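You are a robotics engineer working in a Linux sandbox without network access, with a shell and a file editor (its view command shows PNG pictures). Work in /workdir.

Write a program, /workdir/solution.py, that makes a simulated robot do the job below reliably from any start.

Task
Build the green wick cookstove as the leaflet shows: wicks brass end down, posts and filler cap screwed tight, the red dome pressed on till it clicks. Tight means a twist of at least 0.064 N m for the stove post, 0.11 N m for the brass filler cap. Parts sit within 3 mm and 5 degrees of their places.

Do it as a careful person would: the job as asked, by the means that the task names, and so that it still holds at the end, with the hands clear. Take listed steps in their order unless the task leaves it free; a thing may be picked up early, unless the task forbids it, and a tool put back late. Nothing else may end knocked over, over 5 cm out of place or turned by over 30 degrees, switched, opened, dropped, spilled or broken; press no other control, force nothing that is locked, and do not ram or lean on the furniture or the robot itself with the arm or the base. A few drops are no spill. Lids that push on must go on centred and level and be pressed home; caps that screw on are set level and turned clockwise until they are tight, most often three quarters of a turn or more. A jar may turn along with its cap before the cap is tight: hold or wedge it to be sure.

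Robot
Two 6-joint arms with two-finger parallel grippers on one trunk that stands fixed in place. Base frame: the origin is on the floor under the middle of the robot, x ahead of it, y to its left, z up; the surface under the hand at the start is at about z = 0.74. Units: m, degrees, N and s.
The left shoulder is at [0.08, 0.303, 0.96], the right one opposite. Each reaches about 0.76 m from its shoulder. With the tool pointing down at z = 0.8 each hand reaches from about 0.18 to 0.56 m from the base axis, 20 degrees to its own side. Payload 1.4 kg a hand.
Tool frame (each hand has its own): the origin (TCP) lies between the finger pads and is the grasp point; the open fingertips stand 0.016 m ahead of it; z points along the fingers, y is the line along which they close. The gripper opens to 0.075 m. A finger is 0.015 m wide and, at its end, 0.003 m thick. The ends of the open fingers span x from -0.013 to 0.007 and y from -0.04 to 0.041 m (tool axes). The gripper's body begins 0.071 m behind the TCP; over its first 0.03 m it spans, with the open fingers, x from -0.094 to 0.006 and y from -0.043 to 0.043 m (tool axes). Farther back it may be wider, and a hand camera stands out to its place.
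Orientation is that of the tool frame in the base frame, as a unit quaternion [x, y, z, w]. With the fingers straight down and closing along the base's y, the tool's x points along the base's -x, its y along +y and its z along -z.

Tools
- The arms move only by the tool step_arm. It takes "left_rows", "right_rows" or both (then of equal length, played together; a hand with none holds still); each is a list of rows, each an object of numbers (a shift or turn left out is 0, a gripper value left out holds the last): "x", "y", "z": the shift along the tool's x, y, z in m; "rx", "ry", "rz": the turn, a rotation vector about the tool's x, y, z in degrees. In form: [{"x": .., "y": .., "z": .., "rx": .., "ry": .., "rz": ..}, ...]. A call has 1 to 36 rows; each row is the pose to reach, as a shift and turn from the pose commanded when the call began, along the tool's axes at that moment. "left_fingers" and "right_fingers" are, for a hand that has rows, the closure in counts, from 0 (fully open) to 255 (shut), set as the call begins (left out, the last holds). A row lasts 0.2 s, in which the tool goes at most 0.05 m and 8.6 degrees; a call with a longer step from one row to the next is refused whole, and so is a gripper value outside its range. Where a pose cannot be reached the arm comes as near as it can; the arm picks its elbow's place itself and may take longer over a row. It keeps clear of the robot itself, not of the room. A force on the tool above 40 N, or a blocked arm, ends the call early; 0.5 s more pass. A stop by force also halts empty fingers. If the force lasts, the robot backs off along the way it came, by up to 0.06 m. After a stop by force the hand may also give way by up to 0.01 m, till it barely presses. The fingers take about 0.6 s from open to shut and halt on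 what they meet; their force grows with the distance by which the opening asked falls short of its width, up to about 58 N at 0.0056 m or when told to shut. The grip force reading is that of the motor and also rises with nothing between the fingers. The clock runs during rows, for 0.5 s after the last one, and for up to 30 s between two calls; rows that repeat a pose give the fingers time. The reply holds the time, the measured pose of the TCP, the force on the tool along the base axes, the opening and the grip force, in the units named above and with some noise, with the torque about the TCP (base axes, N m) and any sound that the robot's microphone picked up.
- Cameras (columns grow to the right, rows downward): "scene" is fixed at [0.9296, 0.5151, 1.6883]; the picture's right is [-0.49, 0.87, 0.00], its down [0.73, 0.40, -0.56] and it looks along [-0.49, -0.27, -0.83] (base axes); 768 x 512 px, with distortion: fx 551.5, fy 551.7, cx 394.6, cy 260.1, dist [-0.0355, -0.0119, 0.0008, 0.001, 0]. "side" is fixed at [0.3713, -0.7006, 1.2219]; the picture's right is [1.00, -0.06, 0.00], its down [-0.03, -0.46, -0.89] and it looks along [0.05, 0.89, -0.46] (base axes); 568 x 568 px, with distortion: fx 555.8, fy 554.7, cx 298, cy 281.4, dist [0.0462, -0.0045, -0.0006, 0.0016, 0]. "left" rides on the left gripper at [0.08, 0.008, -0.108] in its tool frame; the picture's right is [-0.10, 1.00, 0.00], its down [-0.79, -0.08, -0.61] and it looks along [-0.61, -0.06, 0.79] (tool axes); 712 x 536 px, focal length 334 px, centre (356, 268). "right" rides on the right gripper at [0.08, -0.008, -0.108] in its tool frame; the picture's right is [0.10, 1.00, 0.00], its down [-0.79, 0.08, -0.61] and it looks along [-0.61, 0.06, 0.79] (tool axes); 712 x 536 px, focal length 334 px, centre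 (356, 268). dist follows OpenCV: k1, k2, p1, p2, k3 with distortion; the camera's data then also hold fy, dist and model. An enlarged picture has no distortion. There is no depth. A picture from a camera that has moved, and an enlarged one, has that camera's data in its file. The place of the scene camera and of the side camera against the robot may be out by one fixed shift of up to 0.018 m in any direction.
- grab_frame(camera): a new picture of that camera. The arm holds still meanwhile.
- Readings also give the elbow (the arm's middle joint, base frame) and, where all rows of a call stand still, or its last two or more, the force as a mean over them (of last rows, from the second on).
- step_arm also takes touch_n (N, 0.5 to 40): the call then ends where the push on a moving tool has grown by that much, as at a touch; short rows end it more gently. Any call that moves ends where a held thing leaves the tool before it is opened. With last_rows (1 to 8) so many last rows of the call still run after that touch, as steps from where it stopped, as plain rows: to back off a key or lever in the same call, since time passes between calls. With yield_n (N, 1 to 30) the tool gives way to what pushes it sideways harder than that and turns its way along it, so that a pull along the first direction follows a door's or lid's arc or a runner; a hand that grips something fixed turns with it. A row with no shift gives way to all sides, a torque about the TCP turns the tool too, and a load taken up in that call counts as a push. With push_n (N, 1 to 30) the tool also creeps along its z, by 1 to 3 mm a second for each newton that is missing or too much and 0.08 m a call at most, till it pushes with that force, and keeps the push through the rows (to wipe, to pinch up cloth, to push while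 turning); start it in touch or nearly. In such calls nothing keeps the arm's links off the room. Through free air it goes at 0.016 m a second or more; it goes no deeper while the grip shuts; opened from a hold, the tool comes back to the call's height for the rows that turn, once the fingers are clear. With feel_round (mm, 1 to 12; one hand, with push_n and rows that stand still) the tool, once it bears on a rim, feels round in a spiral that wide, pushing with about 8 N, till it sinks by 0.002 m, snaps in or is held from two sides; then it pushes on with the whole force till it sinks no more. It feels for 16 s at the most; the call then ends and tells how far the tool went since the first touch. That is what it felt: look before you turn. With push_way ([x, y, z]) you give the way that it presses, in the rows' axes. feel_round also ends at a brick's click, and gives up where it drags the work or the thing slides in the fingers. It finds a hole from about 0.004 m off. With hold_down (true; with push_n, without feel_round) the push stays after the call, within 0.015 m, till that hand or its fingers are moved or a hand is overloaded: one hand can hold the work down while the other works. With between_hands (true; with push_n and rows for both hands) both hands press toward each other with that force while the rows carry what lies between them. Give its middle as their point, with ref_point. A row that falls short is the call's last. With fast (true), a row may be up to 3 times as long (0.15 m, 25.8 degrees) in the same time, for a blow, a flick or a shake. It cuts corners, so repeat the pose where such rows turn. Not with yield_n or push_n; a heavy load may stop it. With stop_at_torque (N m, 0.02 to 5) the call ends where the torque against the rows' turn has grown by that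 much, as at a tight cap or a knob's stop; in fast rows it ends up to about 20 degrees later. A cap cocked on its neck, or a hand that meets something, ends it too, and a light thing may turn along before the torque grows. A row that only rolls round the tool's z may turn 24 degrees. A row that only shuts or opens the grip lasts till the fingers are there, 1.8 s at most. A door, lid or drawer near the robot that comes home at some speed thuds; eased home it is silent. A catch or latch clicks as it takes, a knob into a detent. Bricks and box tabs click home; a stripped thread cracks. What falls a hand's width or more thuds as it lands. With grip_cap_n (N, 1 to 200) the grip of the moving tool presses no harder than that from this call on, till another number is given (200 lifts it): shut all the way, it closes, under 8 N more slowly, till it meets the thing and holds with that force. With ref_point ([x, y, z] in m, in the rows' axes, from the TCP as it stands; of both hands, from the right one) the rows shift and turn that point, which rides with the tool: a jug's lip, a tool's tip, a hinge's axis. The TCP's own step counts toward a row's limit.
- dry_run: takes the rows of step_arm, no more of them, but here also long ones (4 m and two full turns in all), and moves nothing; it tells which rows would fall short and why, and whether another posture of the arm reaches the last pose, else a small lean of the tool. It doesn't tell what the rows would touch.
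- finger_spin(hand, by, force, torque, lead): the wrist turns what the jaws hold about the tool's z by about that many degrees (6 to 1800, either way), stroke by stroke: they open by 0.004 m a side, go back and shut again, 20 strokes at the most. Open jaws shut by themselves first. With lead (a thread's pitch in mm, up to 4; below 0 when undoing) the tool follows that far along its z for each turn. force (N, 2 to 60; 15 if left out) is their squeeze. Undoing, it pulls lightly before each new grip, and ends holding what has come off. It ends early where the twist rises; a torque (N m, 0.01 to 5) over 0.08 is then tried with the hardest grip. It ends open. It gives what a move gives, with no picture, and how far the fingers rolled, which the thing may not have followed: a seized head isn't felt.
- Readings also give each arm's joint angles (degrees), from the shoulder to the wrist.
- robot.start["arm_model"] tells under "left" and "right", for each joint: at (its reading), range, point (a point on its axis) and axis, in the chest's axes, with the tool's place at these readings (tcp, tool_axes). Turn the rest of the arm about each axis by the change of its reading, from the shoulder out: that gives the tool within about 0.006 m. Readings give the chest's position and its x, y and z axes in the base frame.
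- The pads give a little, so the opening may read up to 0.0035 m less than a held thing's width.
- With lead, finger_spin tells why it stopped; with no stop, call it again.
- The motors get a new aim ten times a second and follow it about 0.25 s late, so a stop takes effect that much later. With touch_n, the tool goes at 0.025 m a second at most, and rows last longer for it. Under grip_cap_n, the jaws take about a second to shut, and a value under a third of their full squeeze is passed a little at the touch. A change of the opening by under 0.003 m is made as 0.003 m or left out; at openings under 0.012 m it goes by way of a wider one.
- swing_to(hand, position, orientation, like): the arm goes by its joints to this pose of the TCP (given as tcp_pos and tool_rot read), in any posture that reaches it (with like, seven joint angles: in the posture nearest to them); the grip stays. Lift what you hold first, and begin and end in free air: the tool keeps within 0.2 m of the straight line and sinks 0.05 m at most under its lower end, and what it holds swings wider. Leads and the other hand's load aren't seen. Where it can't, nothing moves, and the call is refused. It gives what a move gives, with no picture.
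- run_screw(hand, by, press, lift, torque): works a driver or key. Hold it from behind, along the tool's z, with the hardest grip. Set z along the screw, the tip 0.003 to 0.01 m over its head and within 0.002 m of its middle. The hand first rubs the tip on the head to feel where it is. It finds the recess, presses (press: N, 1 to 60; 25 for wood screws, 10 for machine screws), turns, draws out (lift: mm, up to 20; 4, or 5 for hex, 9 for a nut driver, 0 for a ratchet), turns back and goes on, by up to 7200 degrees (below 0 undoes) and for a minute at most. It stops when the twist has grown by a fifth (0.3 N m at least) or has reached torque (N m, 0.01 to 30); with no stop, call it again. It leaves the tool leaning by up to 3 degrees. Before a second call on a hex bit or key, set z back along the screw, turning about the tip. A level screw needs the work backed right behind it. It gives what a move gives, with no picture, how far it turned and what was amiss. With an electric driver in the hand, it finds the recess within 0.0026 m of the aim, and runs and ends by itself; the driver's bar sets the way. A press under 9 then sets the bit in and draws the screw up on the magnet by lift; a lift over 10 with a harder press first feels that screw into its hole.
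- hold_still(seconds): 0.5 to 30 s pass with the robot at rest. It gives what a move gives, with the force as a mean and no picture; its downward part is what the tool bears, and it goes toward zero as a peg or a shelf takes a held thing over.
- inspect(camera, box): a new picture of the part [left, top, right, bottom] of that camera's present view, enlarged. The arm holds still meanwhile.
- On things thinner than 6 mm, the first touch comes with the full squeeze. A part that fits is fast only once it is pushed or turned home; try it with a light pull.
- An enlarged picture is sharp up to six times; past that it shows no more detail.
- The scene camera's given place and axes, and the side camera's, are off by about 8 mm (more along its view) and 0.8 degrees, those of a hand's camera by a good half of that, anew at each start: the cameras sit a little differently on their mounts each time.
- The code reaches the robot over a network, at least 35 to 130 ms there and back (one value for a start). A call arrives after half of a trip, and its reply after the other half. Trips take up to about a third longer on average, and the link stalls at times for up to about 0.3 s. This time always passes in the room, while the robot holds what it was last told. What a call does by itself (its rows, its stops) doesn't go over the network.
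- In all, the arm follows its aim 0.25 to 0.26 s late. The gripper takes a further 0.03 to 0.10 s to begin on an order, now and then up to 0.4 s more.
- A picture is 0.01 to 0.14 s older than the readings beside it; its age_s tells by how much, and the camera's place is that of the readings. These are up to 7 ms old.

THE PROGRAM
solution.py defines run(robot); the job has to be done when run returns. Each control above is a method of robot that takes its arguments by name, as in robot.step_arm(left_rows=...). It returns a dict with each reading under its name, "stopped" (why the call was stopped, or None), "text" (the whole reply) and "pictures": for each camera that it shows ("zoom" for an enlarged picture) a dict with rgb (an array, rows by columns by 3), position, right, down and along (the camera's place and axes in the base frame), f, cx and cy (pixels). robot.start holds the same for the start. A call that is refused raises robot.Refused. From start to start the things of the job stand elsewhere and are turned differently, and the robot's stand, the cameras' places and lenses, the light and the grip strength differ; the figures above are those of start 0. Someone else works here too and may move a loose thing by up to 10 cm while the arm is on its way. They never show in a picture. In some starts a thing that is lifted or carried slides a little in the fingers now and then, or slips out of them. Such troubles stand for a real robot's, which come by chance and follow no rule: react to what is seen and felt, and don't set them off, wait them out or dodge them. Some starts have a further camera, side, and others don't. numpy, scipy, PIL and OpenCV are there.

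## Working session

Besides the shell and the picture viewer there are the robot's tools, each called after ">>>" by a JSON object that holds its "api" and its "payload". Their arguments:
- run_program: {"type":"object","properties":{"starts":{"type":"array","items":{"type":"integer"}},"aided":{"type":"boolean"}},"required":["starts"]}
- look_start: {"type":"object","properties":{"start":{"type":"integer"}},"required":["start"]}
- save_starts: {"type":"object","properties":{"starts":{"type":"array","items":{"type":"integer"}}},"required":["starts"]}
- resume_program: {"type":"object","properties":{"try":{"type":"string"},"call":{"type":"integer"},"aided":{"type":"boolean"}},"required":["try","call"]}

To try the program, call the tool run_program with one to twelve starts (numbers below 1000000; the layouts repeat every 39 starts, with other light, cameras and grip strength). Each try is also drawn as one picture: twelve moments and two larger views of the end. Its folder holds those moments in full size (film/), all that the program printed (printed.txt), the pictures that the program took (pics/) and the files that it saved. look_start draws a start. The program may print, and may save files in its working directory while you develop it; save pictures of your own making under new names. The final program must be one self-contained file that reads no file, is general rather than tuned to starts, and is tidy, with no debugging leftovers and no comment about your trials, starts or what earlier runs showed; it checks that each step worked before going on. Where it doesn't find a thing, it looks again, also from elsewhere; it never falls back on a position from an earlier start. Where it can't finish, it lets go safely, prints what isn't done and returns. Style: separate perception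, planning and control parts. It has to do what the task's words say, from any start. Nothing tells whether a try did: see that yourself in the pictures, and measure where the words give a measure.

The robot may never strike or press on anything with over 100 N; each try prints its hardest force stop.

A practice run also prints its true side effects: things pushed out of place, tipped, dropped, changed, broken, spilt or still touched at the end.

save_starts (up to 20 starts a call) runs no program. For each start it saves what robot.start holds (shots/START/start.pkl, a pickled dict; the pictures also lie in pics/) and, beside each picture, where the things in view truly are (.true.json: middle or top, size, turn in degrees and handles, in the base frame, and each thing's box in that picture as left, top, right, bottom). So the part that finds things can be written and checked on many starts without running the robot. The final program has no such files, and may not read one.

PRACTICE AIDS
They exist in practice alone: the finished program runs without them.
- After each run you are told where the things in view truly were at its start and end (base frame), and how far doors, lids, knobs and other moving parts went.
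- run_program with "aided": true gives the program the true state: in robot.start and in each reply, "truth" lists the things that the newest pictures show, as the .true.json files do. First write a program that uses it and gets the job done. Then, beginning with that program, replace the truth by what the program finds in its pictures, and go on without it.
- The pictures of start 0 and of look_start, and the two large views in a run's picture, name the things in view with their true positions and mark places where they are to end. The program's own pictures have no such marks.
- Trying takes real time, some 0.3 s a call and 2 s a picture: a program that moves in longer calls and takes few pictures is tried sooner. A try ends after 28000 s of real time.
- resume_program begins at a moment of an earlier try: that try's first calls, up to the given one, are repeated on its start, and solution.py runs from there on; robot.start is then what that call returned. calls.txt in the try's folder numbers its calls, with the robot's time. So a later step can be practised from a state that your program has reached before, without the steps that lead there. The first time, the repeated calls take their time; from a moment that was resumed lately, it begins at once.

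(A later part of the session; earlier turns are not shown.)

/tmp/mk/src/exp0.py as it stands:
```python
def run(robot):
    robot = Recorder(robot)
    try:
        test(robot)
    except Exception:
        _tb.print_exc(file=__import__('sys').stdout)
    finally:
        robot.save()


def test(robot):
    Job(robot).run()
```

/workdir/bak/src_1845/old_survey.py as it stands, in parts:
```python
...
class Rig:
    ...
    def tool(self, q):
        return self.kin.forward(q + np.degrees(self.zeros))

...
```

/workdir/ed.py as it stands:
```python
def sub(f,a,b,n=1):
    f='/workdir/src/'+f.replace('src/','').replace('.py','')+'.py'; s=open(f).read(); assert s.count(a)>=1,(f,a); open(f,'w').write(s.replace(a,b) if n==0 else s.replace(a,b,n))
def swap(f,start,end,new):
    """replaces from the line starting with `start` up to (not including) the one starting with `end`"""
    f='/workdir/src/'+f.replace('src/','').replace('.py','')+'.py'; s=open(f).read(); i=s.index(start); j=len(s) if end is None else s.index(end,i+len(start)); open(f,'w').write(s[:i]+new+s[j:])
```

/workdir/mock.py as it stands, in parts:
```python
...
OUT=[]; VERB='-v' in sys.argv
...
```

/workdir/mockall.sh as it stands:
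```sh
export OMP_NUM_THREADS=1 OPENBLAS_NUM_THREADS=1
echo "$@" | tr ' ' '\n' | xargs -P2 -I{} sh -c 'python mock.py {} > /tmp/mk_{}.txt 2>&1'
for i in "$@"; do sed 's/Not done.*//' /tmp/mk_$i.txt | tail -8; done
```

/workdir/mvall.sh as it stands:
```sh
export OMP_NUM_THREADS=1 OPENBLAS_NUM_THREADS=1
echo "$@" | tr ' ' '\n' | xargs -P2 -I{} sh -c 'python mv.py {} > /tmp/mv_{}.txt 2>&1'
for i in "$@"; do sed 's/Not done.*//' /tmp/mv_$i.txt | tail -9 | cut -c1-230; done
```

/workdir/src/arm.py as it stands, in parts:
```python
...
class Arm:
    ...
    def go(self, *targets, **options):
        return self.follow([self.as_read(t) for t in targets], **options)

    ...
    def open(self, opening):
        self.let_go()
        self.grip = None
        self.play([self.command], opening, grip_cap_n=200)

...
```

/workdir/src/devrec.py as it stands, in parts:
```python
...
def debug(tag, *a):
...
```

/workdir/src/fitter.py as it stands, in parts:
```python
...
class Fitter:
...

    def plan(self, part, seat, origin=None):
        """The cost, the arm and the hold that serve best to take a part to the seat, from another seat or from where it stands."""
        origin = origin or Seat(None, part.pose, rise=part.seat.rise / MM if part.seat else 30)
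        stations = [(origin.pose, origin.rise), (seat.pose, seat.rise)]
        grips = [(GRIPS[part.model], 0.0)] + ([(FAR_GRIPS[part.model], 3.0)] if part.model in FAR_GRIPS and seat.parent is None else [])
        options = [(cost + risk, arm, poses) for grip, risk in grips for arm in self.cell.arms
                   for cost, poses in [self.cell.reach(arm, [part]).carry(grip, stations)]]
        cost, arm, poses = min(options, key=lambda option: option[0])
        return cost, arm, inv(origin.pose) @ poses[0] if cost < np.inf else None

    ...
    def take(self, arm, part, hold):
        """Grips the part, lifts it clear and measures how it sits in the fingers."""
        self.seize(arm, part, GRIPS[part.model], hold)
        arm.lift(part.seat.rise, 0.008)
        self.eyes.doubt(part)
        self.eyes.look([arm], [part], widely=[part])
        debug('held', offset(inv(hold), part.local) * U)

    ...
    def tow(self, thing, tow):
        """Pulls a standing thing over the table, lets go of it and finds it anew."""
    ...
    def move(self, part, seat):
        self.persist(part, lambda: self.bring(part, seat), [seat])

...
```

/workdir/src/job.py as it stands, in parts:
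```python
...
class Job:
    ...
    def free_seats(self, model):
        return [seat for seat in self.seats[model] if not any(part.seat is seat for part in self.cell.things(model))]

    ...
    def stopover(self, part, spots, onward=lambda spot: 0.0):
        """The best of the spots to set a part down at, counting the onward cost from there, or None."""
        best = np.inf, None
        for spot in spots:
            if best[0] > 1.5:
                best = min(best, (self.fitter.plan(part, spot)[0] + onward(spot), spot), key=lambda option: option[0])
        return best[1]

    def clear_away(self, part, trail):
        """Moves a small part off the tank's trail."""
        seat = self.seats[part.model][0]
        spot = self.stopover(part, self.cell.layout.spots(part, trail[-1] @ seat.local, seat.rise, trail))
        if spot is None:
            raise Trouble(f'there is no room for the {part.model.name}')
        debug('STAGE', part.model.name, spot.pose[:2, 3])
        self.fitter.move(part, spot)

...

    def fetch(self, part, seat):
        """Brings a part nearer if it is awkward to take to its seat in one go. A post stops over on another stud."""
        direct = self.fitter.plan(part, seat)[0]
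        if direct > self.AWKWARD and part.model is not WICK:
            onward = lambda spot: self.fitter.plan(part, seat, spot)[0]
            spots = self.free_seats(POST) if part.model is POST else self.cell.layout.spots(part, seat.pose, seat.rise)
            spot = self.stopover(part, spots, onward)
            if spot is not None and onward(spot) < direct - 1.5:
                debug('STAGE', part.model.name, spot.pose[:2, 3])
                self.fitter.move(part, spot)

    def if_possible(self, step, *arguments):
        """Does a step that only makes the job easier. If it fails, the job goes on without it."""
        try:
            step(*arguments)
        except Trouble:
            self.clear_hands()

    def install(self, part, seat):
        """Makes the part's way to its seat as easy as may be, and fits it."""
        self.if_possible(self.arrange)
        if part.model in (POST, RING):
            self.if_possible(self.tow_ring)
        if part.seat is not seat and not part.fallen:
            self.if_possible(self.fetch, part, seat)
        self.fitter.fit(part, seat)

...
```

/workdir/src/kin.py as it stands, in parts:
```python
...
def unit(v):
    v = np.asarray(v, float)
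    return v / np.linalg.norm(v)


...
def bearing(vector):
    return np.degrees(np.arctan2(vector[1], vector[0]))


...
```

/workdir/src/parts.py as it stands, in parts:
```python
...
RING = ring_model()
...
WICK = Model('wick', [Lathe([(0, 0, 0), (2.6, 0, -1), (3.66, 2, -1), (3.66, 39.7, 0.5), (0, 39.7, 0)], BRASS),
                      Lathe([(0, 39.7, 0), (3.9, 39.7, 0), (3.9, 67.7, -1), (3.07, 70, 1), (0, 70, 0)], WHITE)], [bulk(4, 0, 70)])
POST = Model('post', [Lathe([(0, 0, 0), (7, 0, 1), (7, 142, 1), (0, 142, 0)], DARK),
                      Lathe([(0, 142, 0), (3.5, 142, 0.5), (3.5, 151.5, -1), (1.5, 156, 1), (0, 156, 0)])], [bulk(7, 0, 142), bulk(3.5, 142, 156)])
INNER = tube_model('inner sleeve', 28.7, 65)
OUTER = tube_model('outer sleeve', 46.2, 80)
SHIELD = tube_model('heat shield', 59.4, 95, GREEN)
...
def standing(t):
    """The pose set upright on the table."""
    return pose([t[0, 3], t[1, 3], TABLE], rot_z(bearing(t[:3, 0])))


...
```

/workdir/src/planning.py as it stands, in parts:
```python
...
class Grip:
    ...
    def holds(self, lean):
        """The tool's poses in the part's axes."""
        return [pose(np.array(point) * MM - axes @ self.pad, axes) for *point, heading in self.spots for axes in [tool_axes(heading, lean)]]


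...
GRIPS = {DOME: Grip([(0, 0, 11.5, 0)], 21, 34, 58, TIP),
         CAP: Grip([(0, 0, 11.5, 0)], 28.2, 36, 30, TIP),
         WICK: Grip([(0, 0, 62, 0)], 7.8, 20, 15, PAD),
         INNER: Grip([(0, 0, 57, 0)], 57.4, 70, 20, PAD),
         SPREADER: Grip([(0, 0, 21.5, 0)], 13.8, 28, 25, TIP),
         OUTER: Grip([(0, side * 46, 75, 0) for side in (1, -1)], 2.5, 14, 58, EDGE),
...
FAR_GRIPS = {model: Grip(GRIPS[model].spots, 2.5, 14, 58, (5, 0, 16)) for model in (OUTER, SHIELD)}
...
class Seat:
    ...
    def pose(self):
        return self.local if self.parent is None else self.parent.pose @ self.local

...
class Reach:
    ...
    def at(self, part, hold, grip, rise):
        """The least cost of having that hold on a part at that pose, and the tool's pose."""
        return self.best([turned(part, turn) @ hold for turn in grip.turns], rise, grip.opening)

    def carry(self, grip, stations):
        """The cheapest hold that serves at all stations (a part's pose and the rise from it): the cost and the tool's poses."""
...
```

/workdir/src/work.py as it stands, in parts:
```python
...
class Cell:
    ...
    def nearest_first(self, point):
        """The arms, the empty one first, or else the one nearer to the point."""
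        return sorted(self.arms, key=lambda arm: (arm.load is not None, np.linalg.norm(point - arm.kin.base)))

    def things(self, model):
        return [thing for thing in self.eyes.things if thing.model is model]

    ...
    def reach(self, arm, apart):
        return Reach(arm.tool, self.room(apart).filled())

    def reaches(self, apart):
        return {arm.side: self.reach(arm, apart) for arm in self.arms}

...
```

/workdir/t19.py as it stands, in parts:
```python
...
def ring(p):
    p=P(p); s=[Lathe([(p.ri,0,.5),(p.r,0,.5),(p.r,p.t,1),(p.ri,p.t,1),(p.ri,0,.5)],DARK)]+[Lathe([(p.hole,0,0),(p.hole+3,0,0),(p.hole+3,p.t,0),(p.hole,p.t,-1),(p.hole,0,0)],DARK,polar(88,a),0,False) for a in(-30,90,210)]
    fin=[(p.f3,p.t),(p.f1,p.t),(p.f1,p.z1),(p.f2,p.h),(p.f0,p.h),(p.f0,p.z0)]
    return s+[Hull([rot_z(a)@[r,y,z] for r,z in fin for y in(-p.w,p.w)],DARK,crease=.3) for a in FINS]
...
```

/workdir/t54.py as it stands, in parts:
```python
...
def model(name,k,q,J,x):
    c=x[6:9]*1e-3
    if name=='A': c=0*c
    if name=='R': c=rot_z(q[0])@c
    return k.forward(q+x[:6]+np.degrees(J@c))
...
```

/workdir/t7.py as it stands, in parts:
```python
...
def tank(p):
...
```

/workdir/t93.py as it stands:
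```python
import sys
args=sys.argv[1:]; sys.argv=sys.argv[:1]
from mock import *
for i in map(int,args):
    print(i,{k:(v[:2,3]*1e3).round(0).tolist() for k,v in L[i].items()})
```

```bash
cd /workdir && python - <<'E'
from ed import *
sub('job','''        """Moves a small part off the tank's trail."""''','''        """Moves a part off a trail, which is as wide as the tank and ends where the tank is to stand."""''')
swap('job','    def fetch(self, part, seat):','    def if_possible(','''    def make_way(self, part):
        """Moves a loose sleeve aside if it makes the part much harder to take."""
        sleeves = [o for model in (INNER, OUTER, SHIELD) for o in self.cell.things(model) if o.parent is None and o is not part]
        cost = self.fitter.access(part)
        for sleeve in sleeves if cost > self.AWKWARD else ():
            if self.fitter.access(part, sleeve) < cost - 2:
                back = unit((self.cell.nearest_first(part.pose[:3, 3])[0].kin.base - part.pose[:3, 3]) * [1, 1, 0])
                return self.clear_away(sleeve, [standing(pose(back * length) @ part.pose) for length in (0.06, 0.14)] + [self.cell.tank.pose])

    def fetch(self, part, seat):
        """Brings a part nearer if it is awkward to take to its seat in one go. A post stops over on another stud."""
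        direct = self.fitter.plan(part, seat)[0]
        if direct > self.AWKWARD and part.model is not WICK:
            onward = lambda spot: self.fitter.plan(part, seat, spot)[0]
            spots = self.free_seats(POST) if part.model is POST else self.cell.layout.spots(part, seat.pose, seat.rise)
            spot = self.stopover(part, spots, onward)
            if spot is not None and onward(spot) < direct - 1.5:
                debug('STAGE', part.model.name, spot.pose[:2, 3])
                self.fitter.move(part, spot)

''')
sub('job','''            self.if_possible(self.fetch, part, seat)
''','''            if self.fitter.access(part) == np.inf:
                self.if_possible(self.cell.spot, part)
            self.if_possible(self.make_way, part)
            self.if_possible(self.fetch, part, seat)
''')
sub('fitter','''    def plan(self, part, seat, origin=None):''','''    def access(self, part, *apart):
        """The least cost of taking the part where it stands, were those other things not there."""
        grips = filter(None, (GRIPS[part.model], FAR_GRIPS.get(part.model)))
        return min(reach.carry(grip, [(part.pose, 0.03)])[0] for grip in grips for reach in self.cell.reaches([part, *apart]).values())

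    def plan(self, part, seat, origin=None):''')
E
sh mockall.sh 34 61
```

```text
34 (34) done 18 tank 482 229 -101 in 105 tow t19p47p27p23  stage sss lean spL20/L20 doR40 caL28 wi20 iL20 shL28/L24 oL64/L20 poL28/L24/L16 riL24 twist 39/120 14/120 19/120 14/120 calls 754 pics 261 1109s cpu 75
61 (22) done 18 tank 475 108 -145 in 95 tow t35p31  stage ssp lean spL16/L16 doR20 caL20 wi20 iL20 oL72/L20 poR24/L20/R36/R24 shL28 riR32 twist 39/115 14/120 29/100 14/120 calls 733 pics 261 1060s cpu 72
```

```bash
cd /workdir && sh mvall.sh 337 328
```

```text
MOVED wick block (449 316)->(538 346) at part 2
337 (25) done 18 tank 465 100 -90 in 87 tow t23p23  stage sdsp lean spL16/L16 doR24/R24 caR24 wi40 shL28/L32 iL20 oL40 poR20/L24/R36/R20 riL40 twist 39/115 29/120 14/120 14/120 calls 748 pics 269 1082s cpu 72
      11 x HIT right -2.9 [0.508 0.029 0.814]
      1 x TROUBLE moved
Stopped because no arm can take the pot ring to its place. 
MOVED tank (521 55)->(603 94) at part 5
328 (16) done 17 tank 516 17 -151 in 78 tow t27t31t51  stage sdcp lean spL24/L28 doR20/R36 caL20/L24 wi36 iL28 oL44 poR20/L28/R32/R20 shL40 twist 39/115 39/120 39/110 14/120 calls 827 pics 272 1216s cpu 89
      1 x TROUBLE moved
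      1 x TROUBLE the wick cannot be put down as it is held
      12 x TROUBLE no arm can take the pot ring to its place
      1 x TROUBLE ANEW
```

```bash
cd /workdir && export OMP_NUM_THREADS=1 OPENBLAS_NUM_THREADS=1; python t93.py 16; cat > t94.py <<'E'
import sys
sys.argv=['x','328']
exec(open('mv.py').read())
c=j.cell; f=j.fitter; ring=c.things(RING)[0]; seat=j.seats[RING][0]
print('ring',ring.pose[:2,3],bearing(ring.pose[:3,0]),'tank',c.tank.pose[:2,3])
print('access',f.access(ring))
for a in c.arms:
    r=c.reach(a,[ring]); print(a.side,'take',r.carry(GRIPS[RING],[(ring.pose,.03)])[0],'put',r.carry(GRIPS[RING],[(seat.pose,seat.rise)])[0], a.tool.shift*1e3)
    print([ (lean,round(r.at(seat.pose,h,GRIPS[RING],seat.rise)[0],1)) for lean in range(20,72,4) for h in GRIPS[RING].holds(lean)])
print(c.layout.tow(c.tank,c.reaches), c.layout.tow(ring,c.reaches))
print([o for o in OUT if o[0]=='TOW'])
E
python t94.py
```

```text
16 {'tank': [664.0, 87.0], 'inner sleeve': [502.0, 537.0], 'outer sleeve': [653.0, 560.0], 'heat shield': [683.0, 366.0], 'flame spreader': [495.0, 144.0], 'pot ring': [696.0, -186.0], 'wick block': [516.0, 356.0], 'post block': [486.0, -215.0], 'red dome': [448.0, 54.0], 'filler cap': [476.0, -24.0]}
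Stopped because no arm can take the pot ring to its place. Not done: pot ring
MOVED tank (521 55)->(603 94) at part 5
328 (16) done 17 tank 516 17 -151 in 78 tow t27t31t51  stage sdcp lean spL24/L28 doR20/R36 caL20/L24 wi36 iL28 oL44 poR20/L28/R32/R20 shL40 twist 39/115 39/120 39/110 14/120 calls 827 pics 272 1216s cpu 88
      1 x TROUBLE moved
      1 x TROUBLE the wick cannot be put down as it is held
      12 x TROUBLE no arm can take the pot ring to its place
      1 x TROUBLE ANEW
ring [ 0.696 -0.186] 112.0 tank [0.516 0.017]
access inf
left take inf put 1.0005511246213161 [-6.449  1.47  -0.986]
[(20, inf), (20, inf), (24, inf), (24, np.float64(1.6)), (28, inf), (28, np.float64(0.6)), (32, inf), (32, np.float64(0.6)), (36, inf), (36, np.float64(0.7)), (40, inf), (40, np.float64(0.7)), (44, np.float64(1.6)), (44, np.float64(0.8)), (48, np.float64(1.0)), (48, np.float64(0.8)), (52, inf), (52, np.float64(0.9)), (56, inf), (56, np.float64(1.0)), (60, inf), (60, np.float64(1.1)), (64, inf), (64, np.float64(1.1)), (68, inf), (68, np.float64(1.2))]
right take inf put 1.0496592932034865 [-4.794 -6.329  1.184]
[(20, inf), (20, inf), (24, inf), (24, inf), (28, inf), (28, np.float64(0.7)), (32, inf), (32, np.float64(0.5)), (36, inf), (36, np.float64(0.5)), (40, inf), (40, np.float64(0.5)), (44, inf), (44, np.float64(0.5)), (48, inf), (48, np.float64(0.6)), (52, inf), (52, np.float64(0.6)), (56, inf), (56, np.float64(0.7)), (60, inf), (60, np.float64(0.7)), (64, inf), (64, np.float64(0.8)), (68, inf), (68, np.float64(0.8))]
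None None
[('TOW', 'tank', 'left', array([  0., -92.]), 27, [(array([0.664, 0.087]), -89), (array([0.521, 0.055]), -77)]), ('TOW', 'tank', 'left', array([ 76., -44.]), 31, [(array([0.603, 0.094]), -84), (array([0.529, 0.064]), -115)]), ('TOW', 'tank', 'right', array([ 0., 88.]), 51, [(array([0.529, 0.064]), -115), (array([0.516, 0.017]), -151)])]
```

```bash
cd /workdir && python build.py && python lint.py; cp solution.py bak/solution_1850.py; cat src/exp0.py; python build.py devrec exp0; (nohup sh -c 'sh mockall.sh 1000 1001 1002 1003 1004 1005 1006 1007 1008 1009 1010 1011 1012 1013 1014 1015 1016 1017 1018 1019 1020 1021 1022 1023 1024 1025 1026 1027 1028 1029 1030 1031 1032 1033 1034 1035 1036 1037 1038 > /tmp/all_a.txt; sh mvall.sh 400 401 402 403 404 405 406 407 408 409 410 411 412 413 414 415 416 417 418 419 420 421 422 423 424 425 426 427 428 429 > /tmp/all_b.txt' > /dev/null 2>&1 &)
```

```text
2739 solution.py
unused in edges {'eye'}
unused in hides {'eye'}
unused in ring_effort {'turns'}
2740 lines; >140: 17 >150: 0
[]
def run(robot):
    robot = Recorder(robot)
    try:
        test(robot)
    except (Exception, SystemExit):
        _tb.print_exc(file=__import__('sys').stdout)
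    finally:
        robot.save()


def test(robot):
    Job(robot).run()
2894 solution.py
```

>>> {"api": "run_program", "payload": {"starts": [709,451]}}

```text
start 709: the program ran to its end; ended at 1607 s after 1133 calls; force stops 0; side effects: none; picture: runs/045_start709/film.png
truly, at the start (base frame, m): green stove tank middle [0.613, 0.109, 0.792], turned -92.0 degrees; stove wick middle [0.461, 0.384, 0.783], turned -100.0 degrees; stove wick middle [0.454, 0.349, 0.783], turned -100.0 degrees; stove wick middle [0.448, 0.313, 0.783], turned -100.0 degrees; stove wick middle [0.442, 0.278, 0.783], turned -100.0 degrees; stove wick middle [0.5, 0.377, 0.783], turned -100.0 degrees; stove wick middle [0.494, 0.342, 0.783], turned -100.0 degrees; stove wick middle [0.488, 0.306, 0.783], turned -100.0 degrees; stove wick middle [0.482, 0.271, 0.783], turned -100.0 degrees; inner burner sleeve middle [0.4, 0.527, 0.772], turned -165.0 degrees; outer burner sleeve middle [0.534, 0.512, 0.78], turned -22.0 degrees; green heat shield middle [0.633, 0.31, 0.787], turned -94.0 degrees; flame spreader middle [0.435, 0.152, 0.754], turned -55.0 degrees; black pot ring middle [0.705, -0.193, 0.752], turned -25.0 degrees; stove post middle [0.442, -0.124, 0.826], turned -84.0 degrees; stove post middle [0.447, -0.168, 0.826], turned -84.0 degrees
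truly, at the end (base frame, m): green stove tank middle [0.468, 0.036, 0.792], turned -66.0 degrees; stove wick middle [0.493, 0.063, 0.83], turned -144.0 degrees; stove wick middle [0.468, -0.001, 0.83], turned -156.0 degrees; stove wick middle [0.505, 0.037, 0.83], turned -126.0 degrees; stove wick middle [0.495, 0.011, 0.83], turned -135.0 degrees; stove wick middle [0.441, 0.061, 0.83], turned -155.0 degrees; stove wick middle [0.467, 0.072, 0.83], turned -136.0 degrees; stove wick middle [0.443, 0.009, 0.83], turned -122.0 degrees; inner burner sleeve middle [0.468, 0.036, 0.867], turned 129.0 degrees; outer burner sleeve middle [0.468, 0.038, 0.875], turned -62.0 degrees; green heat shield middle [0.467, 0.035, 0.882], turned -132.0 degrees; flame spreader middle [0.468, 0.037, 0.906], turned -72.0 degrees; black pot ring middle [0.469, 0.036, 0.95], turned -65.0 degrees; stove post middle [0.459, -0.052, 0.873], turned -76.0 degrees; stove post middle [0.397, 0.087, 0.873], turned -56.0 degrees; stove post middle [0.548, 0.072, 0.873], turned -48.0 degrees

start 451: the program ran to its end; ended at 1550 s after 1124 calls; force stops 0; side effects: none; picture: runs/045_start451/film.png
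truly, at the start (base frame, m): green stove tank middle [0.63, 0.106, 0.792], turned -84.0 degrees; stove wick middle [0.408, 0.378, 0.783], turned -70.0 degrees; stove wick middle [0.42, 0.345, 0.783], turned -70.0 degrees; stove wick middle [0.432, 0.311, 0.783], turned -70.0 degrees; stove wick middle [0.445, 0.277, 0.783], turned -70.0 degrees; stove wick middle [0.445, 0.392, 0.783], turned -70.0 degrees; stove wick middle [0.458, 0.358, 0.783], turned -70.0 degrees; stove wick middle [0.47, 0.324, 0.783], turned -70.0 degrees; stove wick middle [0.482, 0.29, 0.783], turned -70.0 degrees; inner burner sleeve middle [0.534, 0.539, 0.772], turned -158.0 degrees; outer burner sleeve middle [0.783, 0.512, 0.78], turned -145.0 degrees; green heat shield middle [0.604, 0.321, 0.787], turned -79.0 degrees; flame spreader middle [0.438, 0.132, 0.754], turned -153.0 degrees; black pot ring middle [0.705, -0.157, 0.752], turned 7.0 degrees; stove post middle [0.466, -0.198, 0.826], turned -96.0 degrees; stove post middle [0.461, -0.243, 0.826], turned -96.0 degrees
truly, at the end (base frame, m): green stove tank middle [0.478, 0.108, 0.792], turned -142.0 degrees; stove wick middle [0.51, 0.09, 0.83], turned -99.0 degrees; stove wick middle [0.513, 0.117, 0.83], turned -84.0 degrees; stove wick middle [0.488, 0.072, 0.83], turned -112.0 degrees; stove wick middle [0.496, 0.14, 0.83], turned -87.0 degrees; stove wick middle [0.46, 0.076, 0.83], turned -90.0 degrees; stove wick middle [0.468, 0.143, 0.83], turned -101.0 degrees; stove wick middle [0.442, 0.098, 0.83], turned -100.0 degrees; stove wick middle [0.445, 0.125, 0.83], turned -103.0 degrees; inner burner sleeve middle [0.477, 0.108, 0.867], turned 149.0 degrees; outer burner sleeve middle [0.478, 0.108, 0.875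], turned 162.0 degrees; green heat shield middle [0.477, 0.108, 0.882], turned -88.0 degrees; flame spreader middle [0.478, 0.108, 0.906], turned -155.0 degrees; black pot ring middle [0.476, 0.108, 0.95], turned 98.0 degrees; stove post middle [0.39, 0.095, 0.873], turned -62.0 degrees; stove post middle [0.532, 0.039, 0.873], turned -72.0 degrees
```

```bash
cd /workdir; cp solution.py bak/dev_045.py; cp bak/solution_1850.py solution.py; python rep.py 045 | cut -c1-220 | tail -150
```

```text
== runs/045_start451 
 [30 STAGE flame spreader [0.42 0.51]] |30 flame spreader L 0.1 16 -20 -> 0.3 1.4 0.3
 [59 TOW tank left [ 76. -44.] 31 [(([0.63, 0.11]), -84), (([0.47, 0.11]), -145)]] [76 FOUND AGAIN tank [478.91 114.27 740.  ] [0. 0. 1.] [480.01 106.17]] [76 TOWED [-8.58 -2.13  0.    0.    0.    5.94] [0.48 0.11] -139]
 |110 filler cap L 0.71 20 -40 -> 0.2 4.4 0.3
 [145 TWIST filler cap left 39 0.02 120 ] -> 0.5 0.4 0.3 screwed 747 [0.59 0.65 0.44][0.03][0.06][0.05][0.21][0.18 0.41 0.27]
 |207 wick L 0.3 20 10 -> 0.3 -0.1 0.2 |237 wick L 0.36 20 10 -> 0.5 -0.0 0.1 |267 wick L 0.43 20 0 -> 0.4 -0.0 0.2 |296 wick L 0.45 16 0 -> 0.4 -0.1 0.2 |324 wick L 0.44 16 10 -> 0.3 -0.1 0.2 |355 wick L 0.27 16 10 -> 0
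 |384 wick L 0.31 20 0 -> 0.3 0.1 0.1 |412 wick L 0.26 16 0 -> 0.7 -0.1 0.2 |440 inner sleeve L 0.15 20 30 -> 1.4 -0.3 0.4
 |471 flame spreader L 0.14 16 30 -> 0.9 -0.3 0.1
 [500 STAGE outer sleeve [0.52 0.51]] |500 outer sleeve L 13.65 72 30 [515 WIDE outer sleeve 0.48] -> 2.7 -0.7 0.4
 |531 outer sleeve L 0.47 20 30 [541 WIDE outer sleeve 0.4] -> 0.9 -0.7 0.2
 [566 TOW pot ring right [-81.  47.] 31 [(([ 0.71, -0.15]), 7), (([ 0.61, -0.13]), 3)]] [584 FOUND AGAIN pot ring [ 623.   -114.09  740.  ] [0. 0. 1.] [ 622.15 -112.16]] [584 TOWED [14.23 11.38  0.    0.    0.   11.73] [
 |629 post L 0.1 16 -30 -> 0.3 2.5 0.1
 [674 TWIST post left 14 0.1 120 ] -> 0.1 -0.4 0.2 screwed 1135 [ 0.04 -0.07  0.21][0.01][][0.1  0.19 0.18][0.14 0.27 0.16]
 |763 post R 1.37 36 14 -> 0.3 2.4 0.1
 [803 TWIST post left 29 0.125 100 ] -> 0.3 -0.1 0.2 screwed 1120 [0.25 2.17 0.15]3][0.04][0.11 0.16 0.21][0.17 0.24 0.16]
 |910 post R 0.28 24 14 -> 0.4 2.5 0.0
 [956 TWIST post left 14 0.1 120 ] -> 0.5 -0.6 0.1 screwed 1131 [ 0.46 -0.65  0.08]-0.02][][0.09 0.18 0.16][0.14 0.28 0.24]
 |1049 heat shield L 0.8 24 10 -> 0.5 -0.3 0.2
 |1085 pot ring R 2.5 36 -16 ?posR:.43 -> 0.7 -0.4 0.1

== runs/045_start709 
 [30 STAGE flame spreader [0.6  0.42]] |30 flame spreader L 0.32 20 -20 -> 0.6 0.7 0.1
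 [61 STAGE red dome [ 0.56 -0.12]] |61 red dome R 1.16 20 40 -> 0.6 -0.2 0.1
 [91 STAGE filler cap [ 0.56 -0.28]] |91 filler cap R 0.45 16 30 -> 0.4 -0.1 0.1
 [126 TOW tank left [  0. -92.] 27 [(([0.61, 0.11]), -92), (([0.47, 0.04]), -63)]] [141 FOUND AGAIN tank [468.3   34.96 740.  ] [0. 0. 1.] [468.78  37.07]] [141 TOWED [ 4.02  1.26  0.    0.    0.   -1.24] [0.47 0.03] -65
 |176 filler cap R 0.53 20 0 -> 0.5 4.4 0.3
 [209 TWIST filler cap right 39 0.02 120 ] -> 0.3 0.6 0.1 screwed 777 [0.43 0.52 0.13][0.05][][0.29 0.22 0.16][0.26 0.33 0.22]
 |271 wick L 0.44 24 0 -> 0.5 -0.1 0.0 |304 wick L 0.44 24 0 -> 0.2 -0.1 0.0 |335 wick L 0.51 20 10 -> 0.3 -0.1 0.3 |364 wick L 0.52 20 10 -> 0.1 -0.1 0.1 |393 wick L 0.44 16 0 -> 0.5 -0.1 0.2 |422 wick L 0.3 16 0 -> 0.3
 |451 wick L 0.34 20 0 -> 0.2 -0.0 0.3 |481 wick L 0.31 16 10 -> 0.4 -0.0 0.2 |508 inner sleeve L 0.11 20 30 -> 0.4 -0.0 0.4
 |537 flame spreader L 0.36 20 0 -> 1.4 -0.2 0.1
 |565 outer sleeve L 0.62 24 30 -> 0.1 -0.3 0.2
 [597 TOW pot ring right [-81.  47.] 47 [(([ 0.71, -0.19]), 95), (([ 0.64, -0.19]), 59)]] [614 FOUND AGAIN pot ring [ 642.81 -206.59  740.  ] [0. 0. 1.] [ 641.19 -203.68]] [614 TOWED [-11.06 -15.18   0.     0.     0.   -
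 |651 post L 0.62 28 -44 -> 0.5 2.8 0.1
 [695 TWIST post left 34 0.1 120 ] -> 0.5 -0.4 0.2 screwed 1135 [ 0.51 -0.94  0.19][0.01][][0.2  0.15 0.15][0.21 0.18 0.16]
 |796 post R 0.43 24 17 -> 0.4 2.7 0.0
 [838 TWIST post left 14 0.1 120 ] -> 0.5 -0.4 0.1 screwed 1133 [ 0.55 -0.72  0.07]3][0.][][0.07 0.14 0.14][0.15 0.21 0.14]
 |933 post R 0.11 20 26 -> 0.2 2.3 0.1
 [971 TWIST post right 14 0.1 120 ] -> 0.2 -0.6 0.1 screwed 1134 [ 0.16 -0.64  0.1 ]6][0.][][0.08 0.13 0.1 ][0.1  0.12 0.14]
 |1064 heat shield L 1.16 32 -10 -> 0.3 -0.4 0.4
 |1097 pot ring R 0.55 24 18 ?posL:.43 ?posL:.43 ?posL:.41 -> 1.0 -0.9 0.1
```

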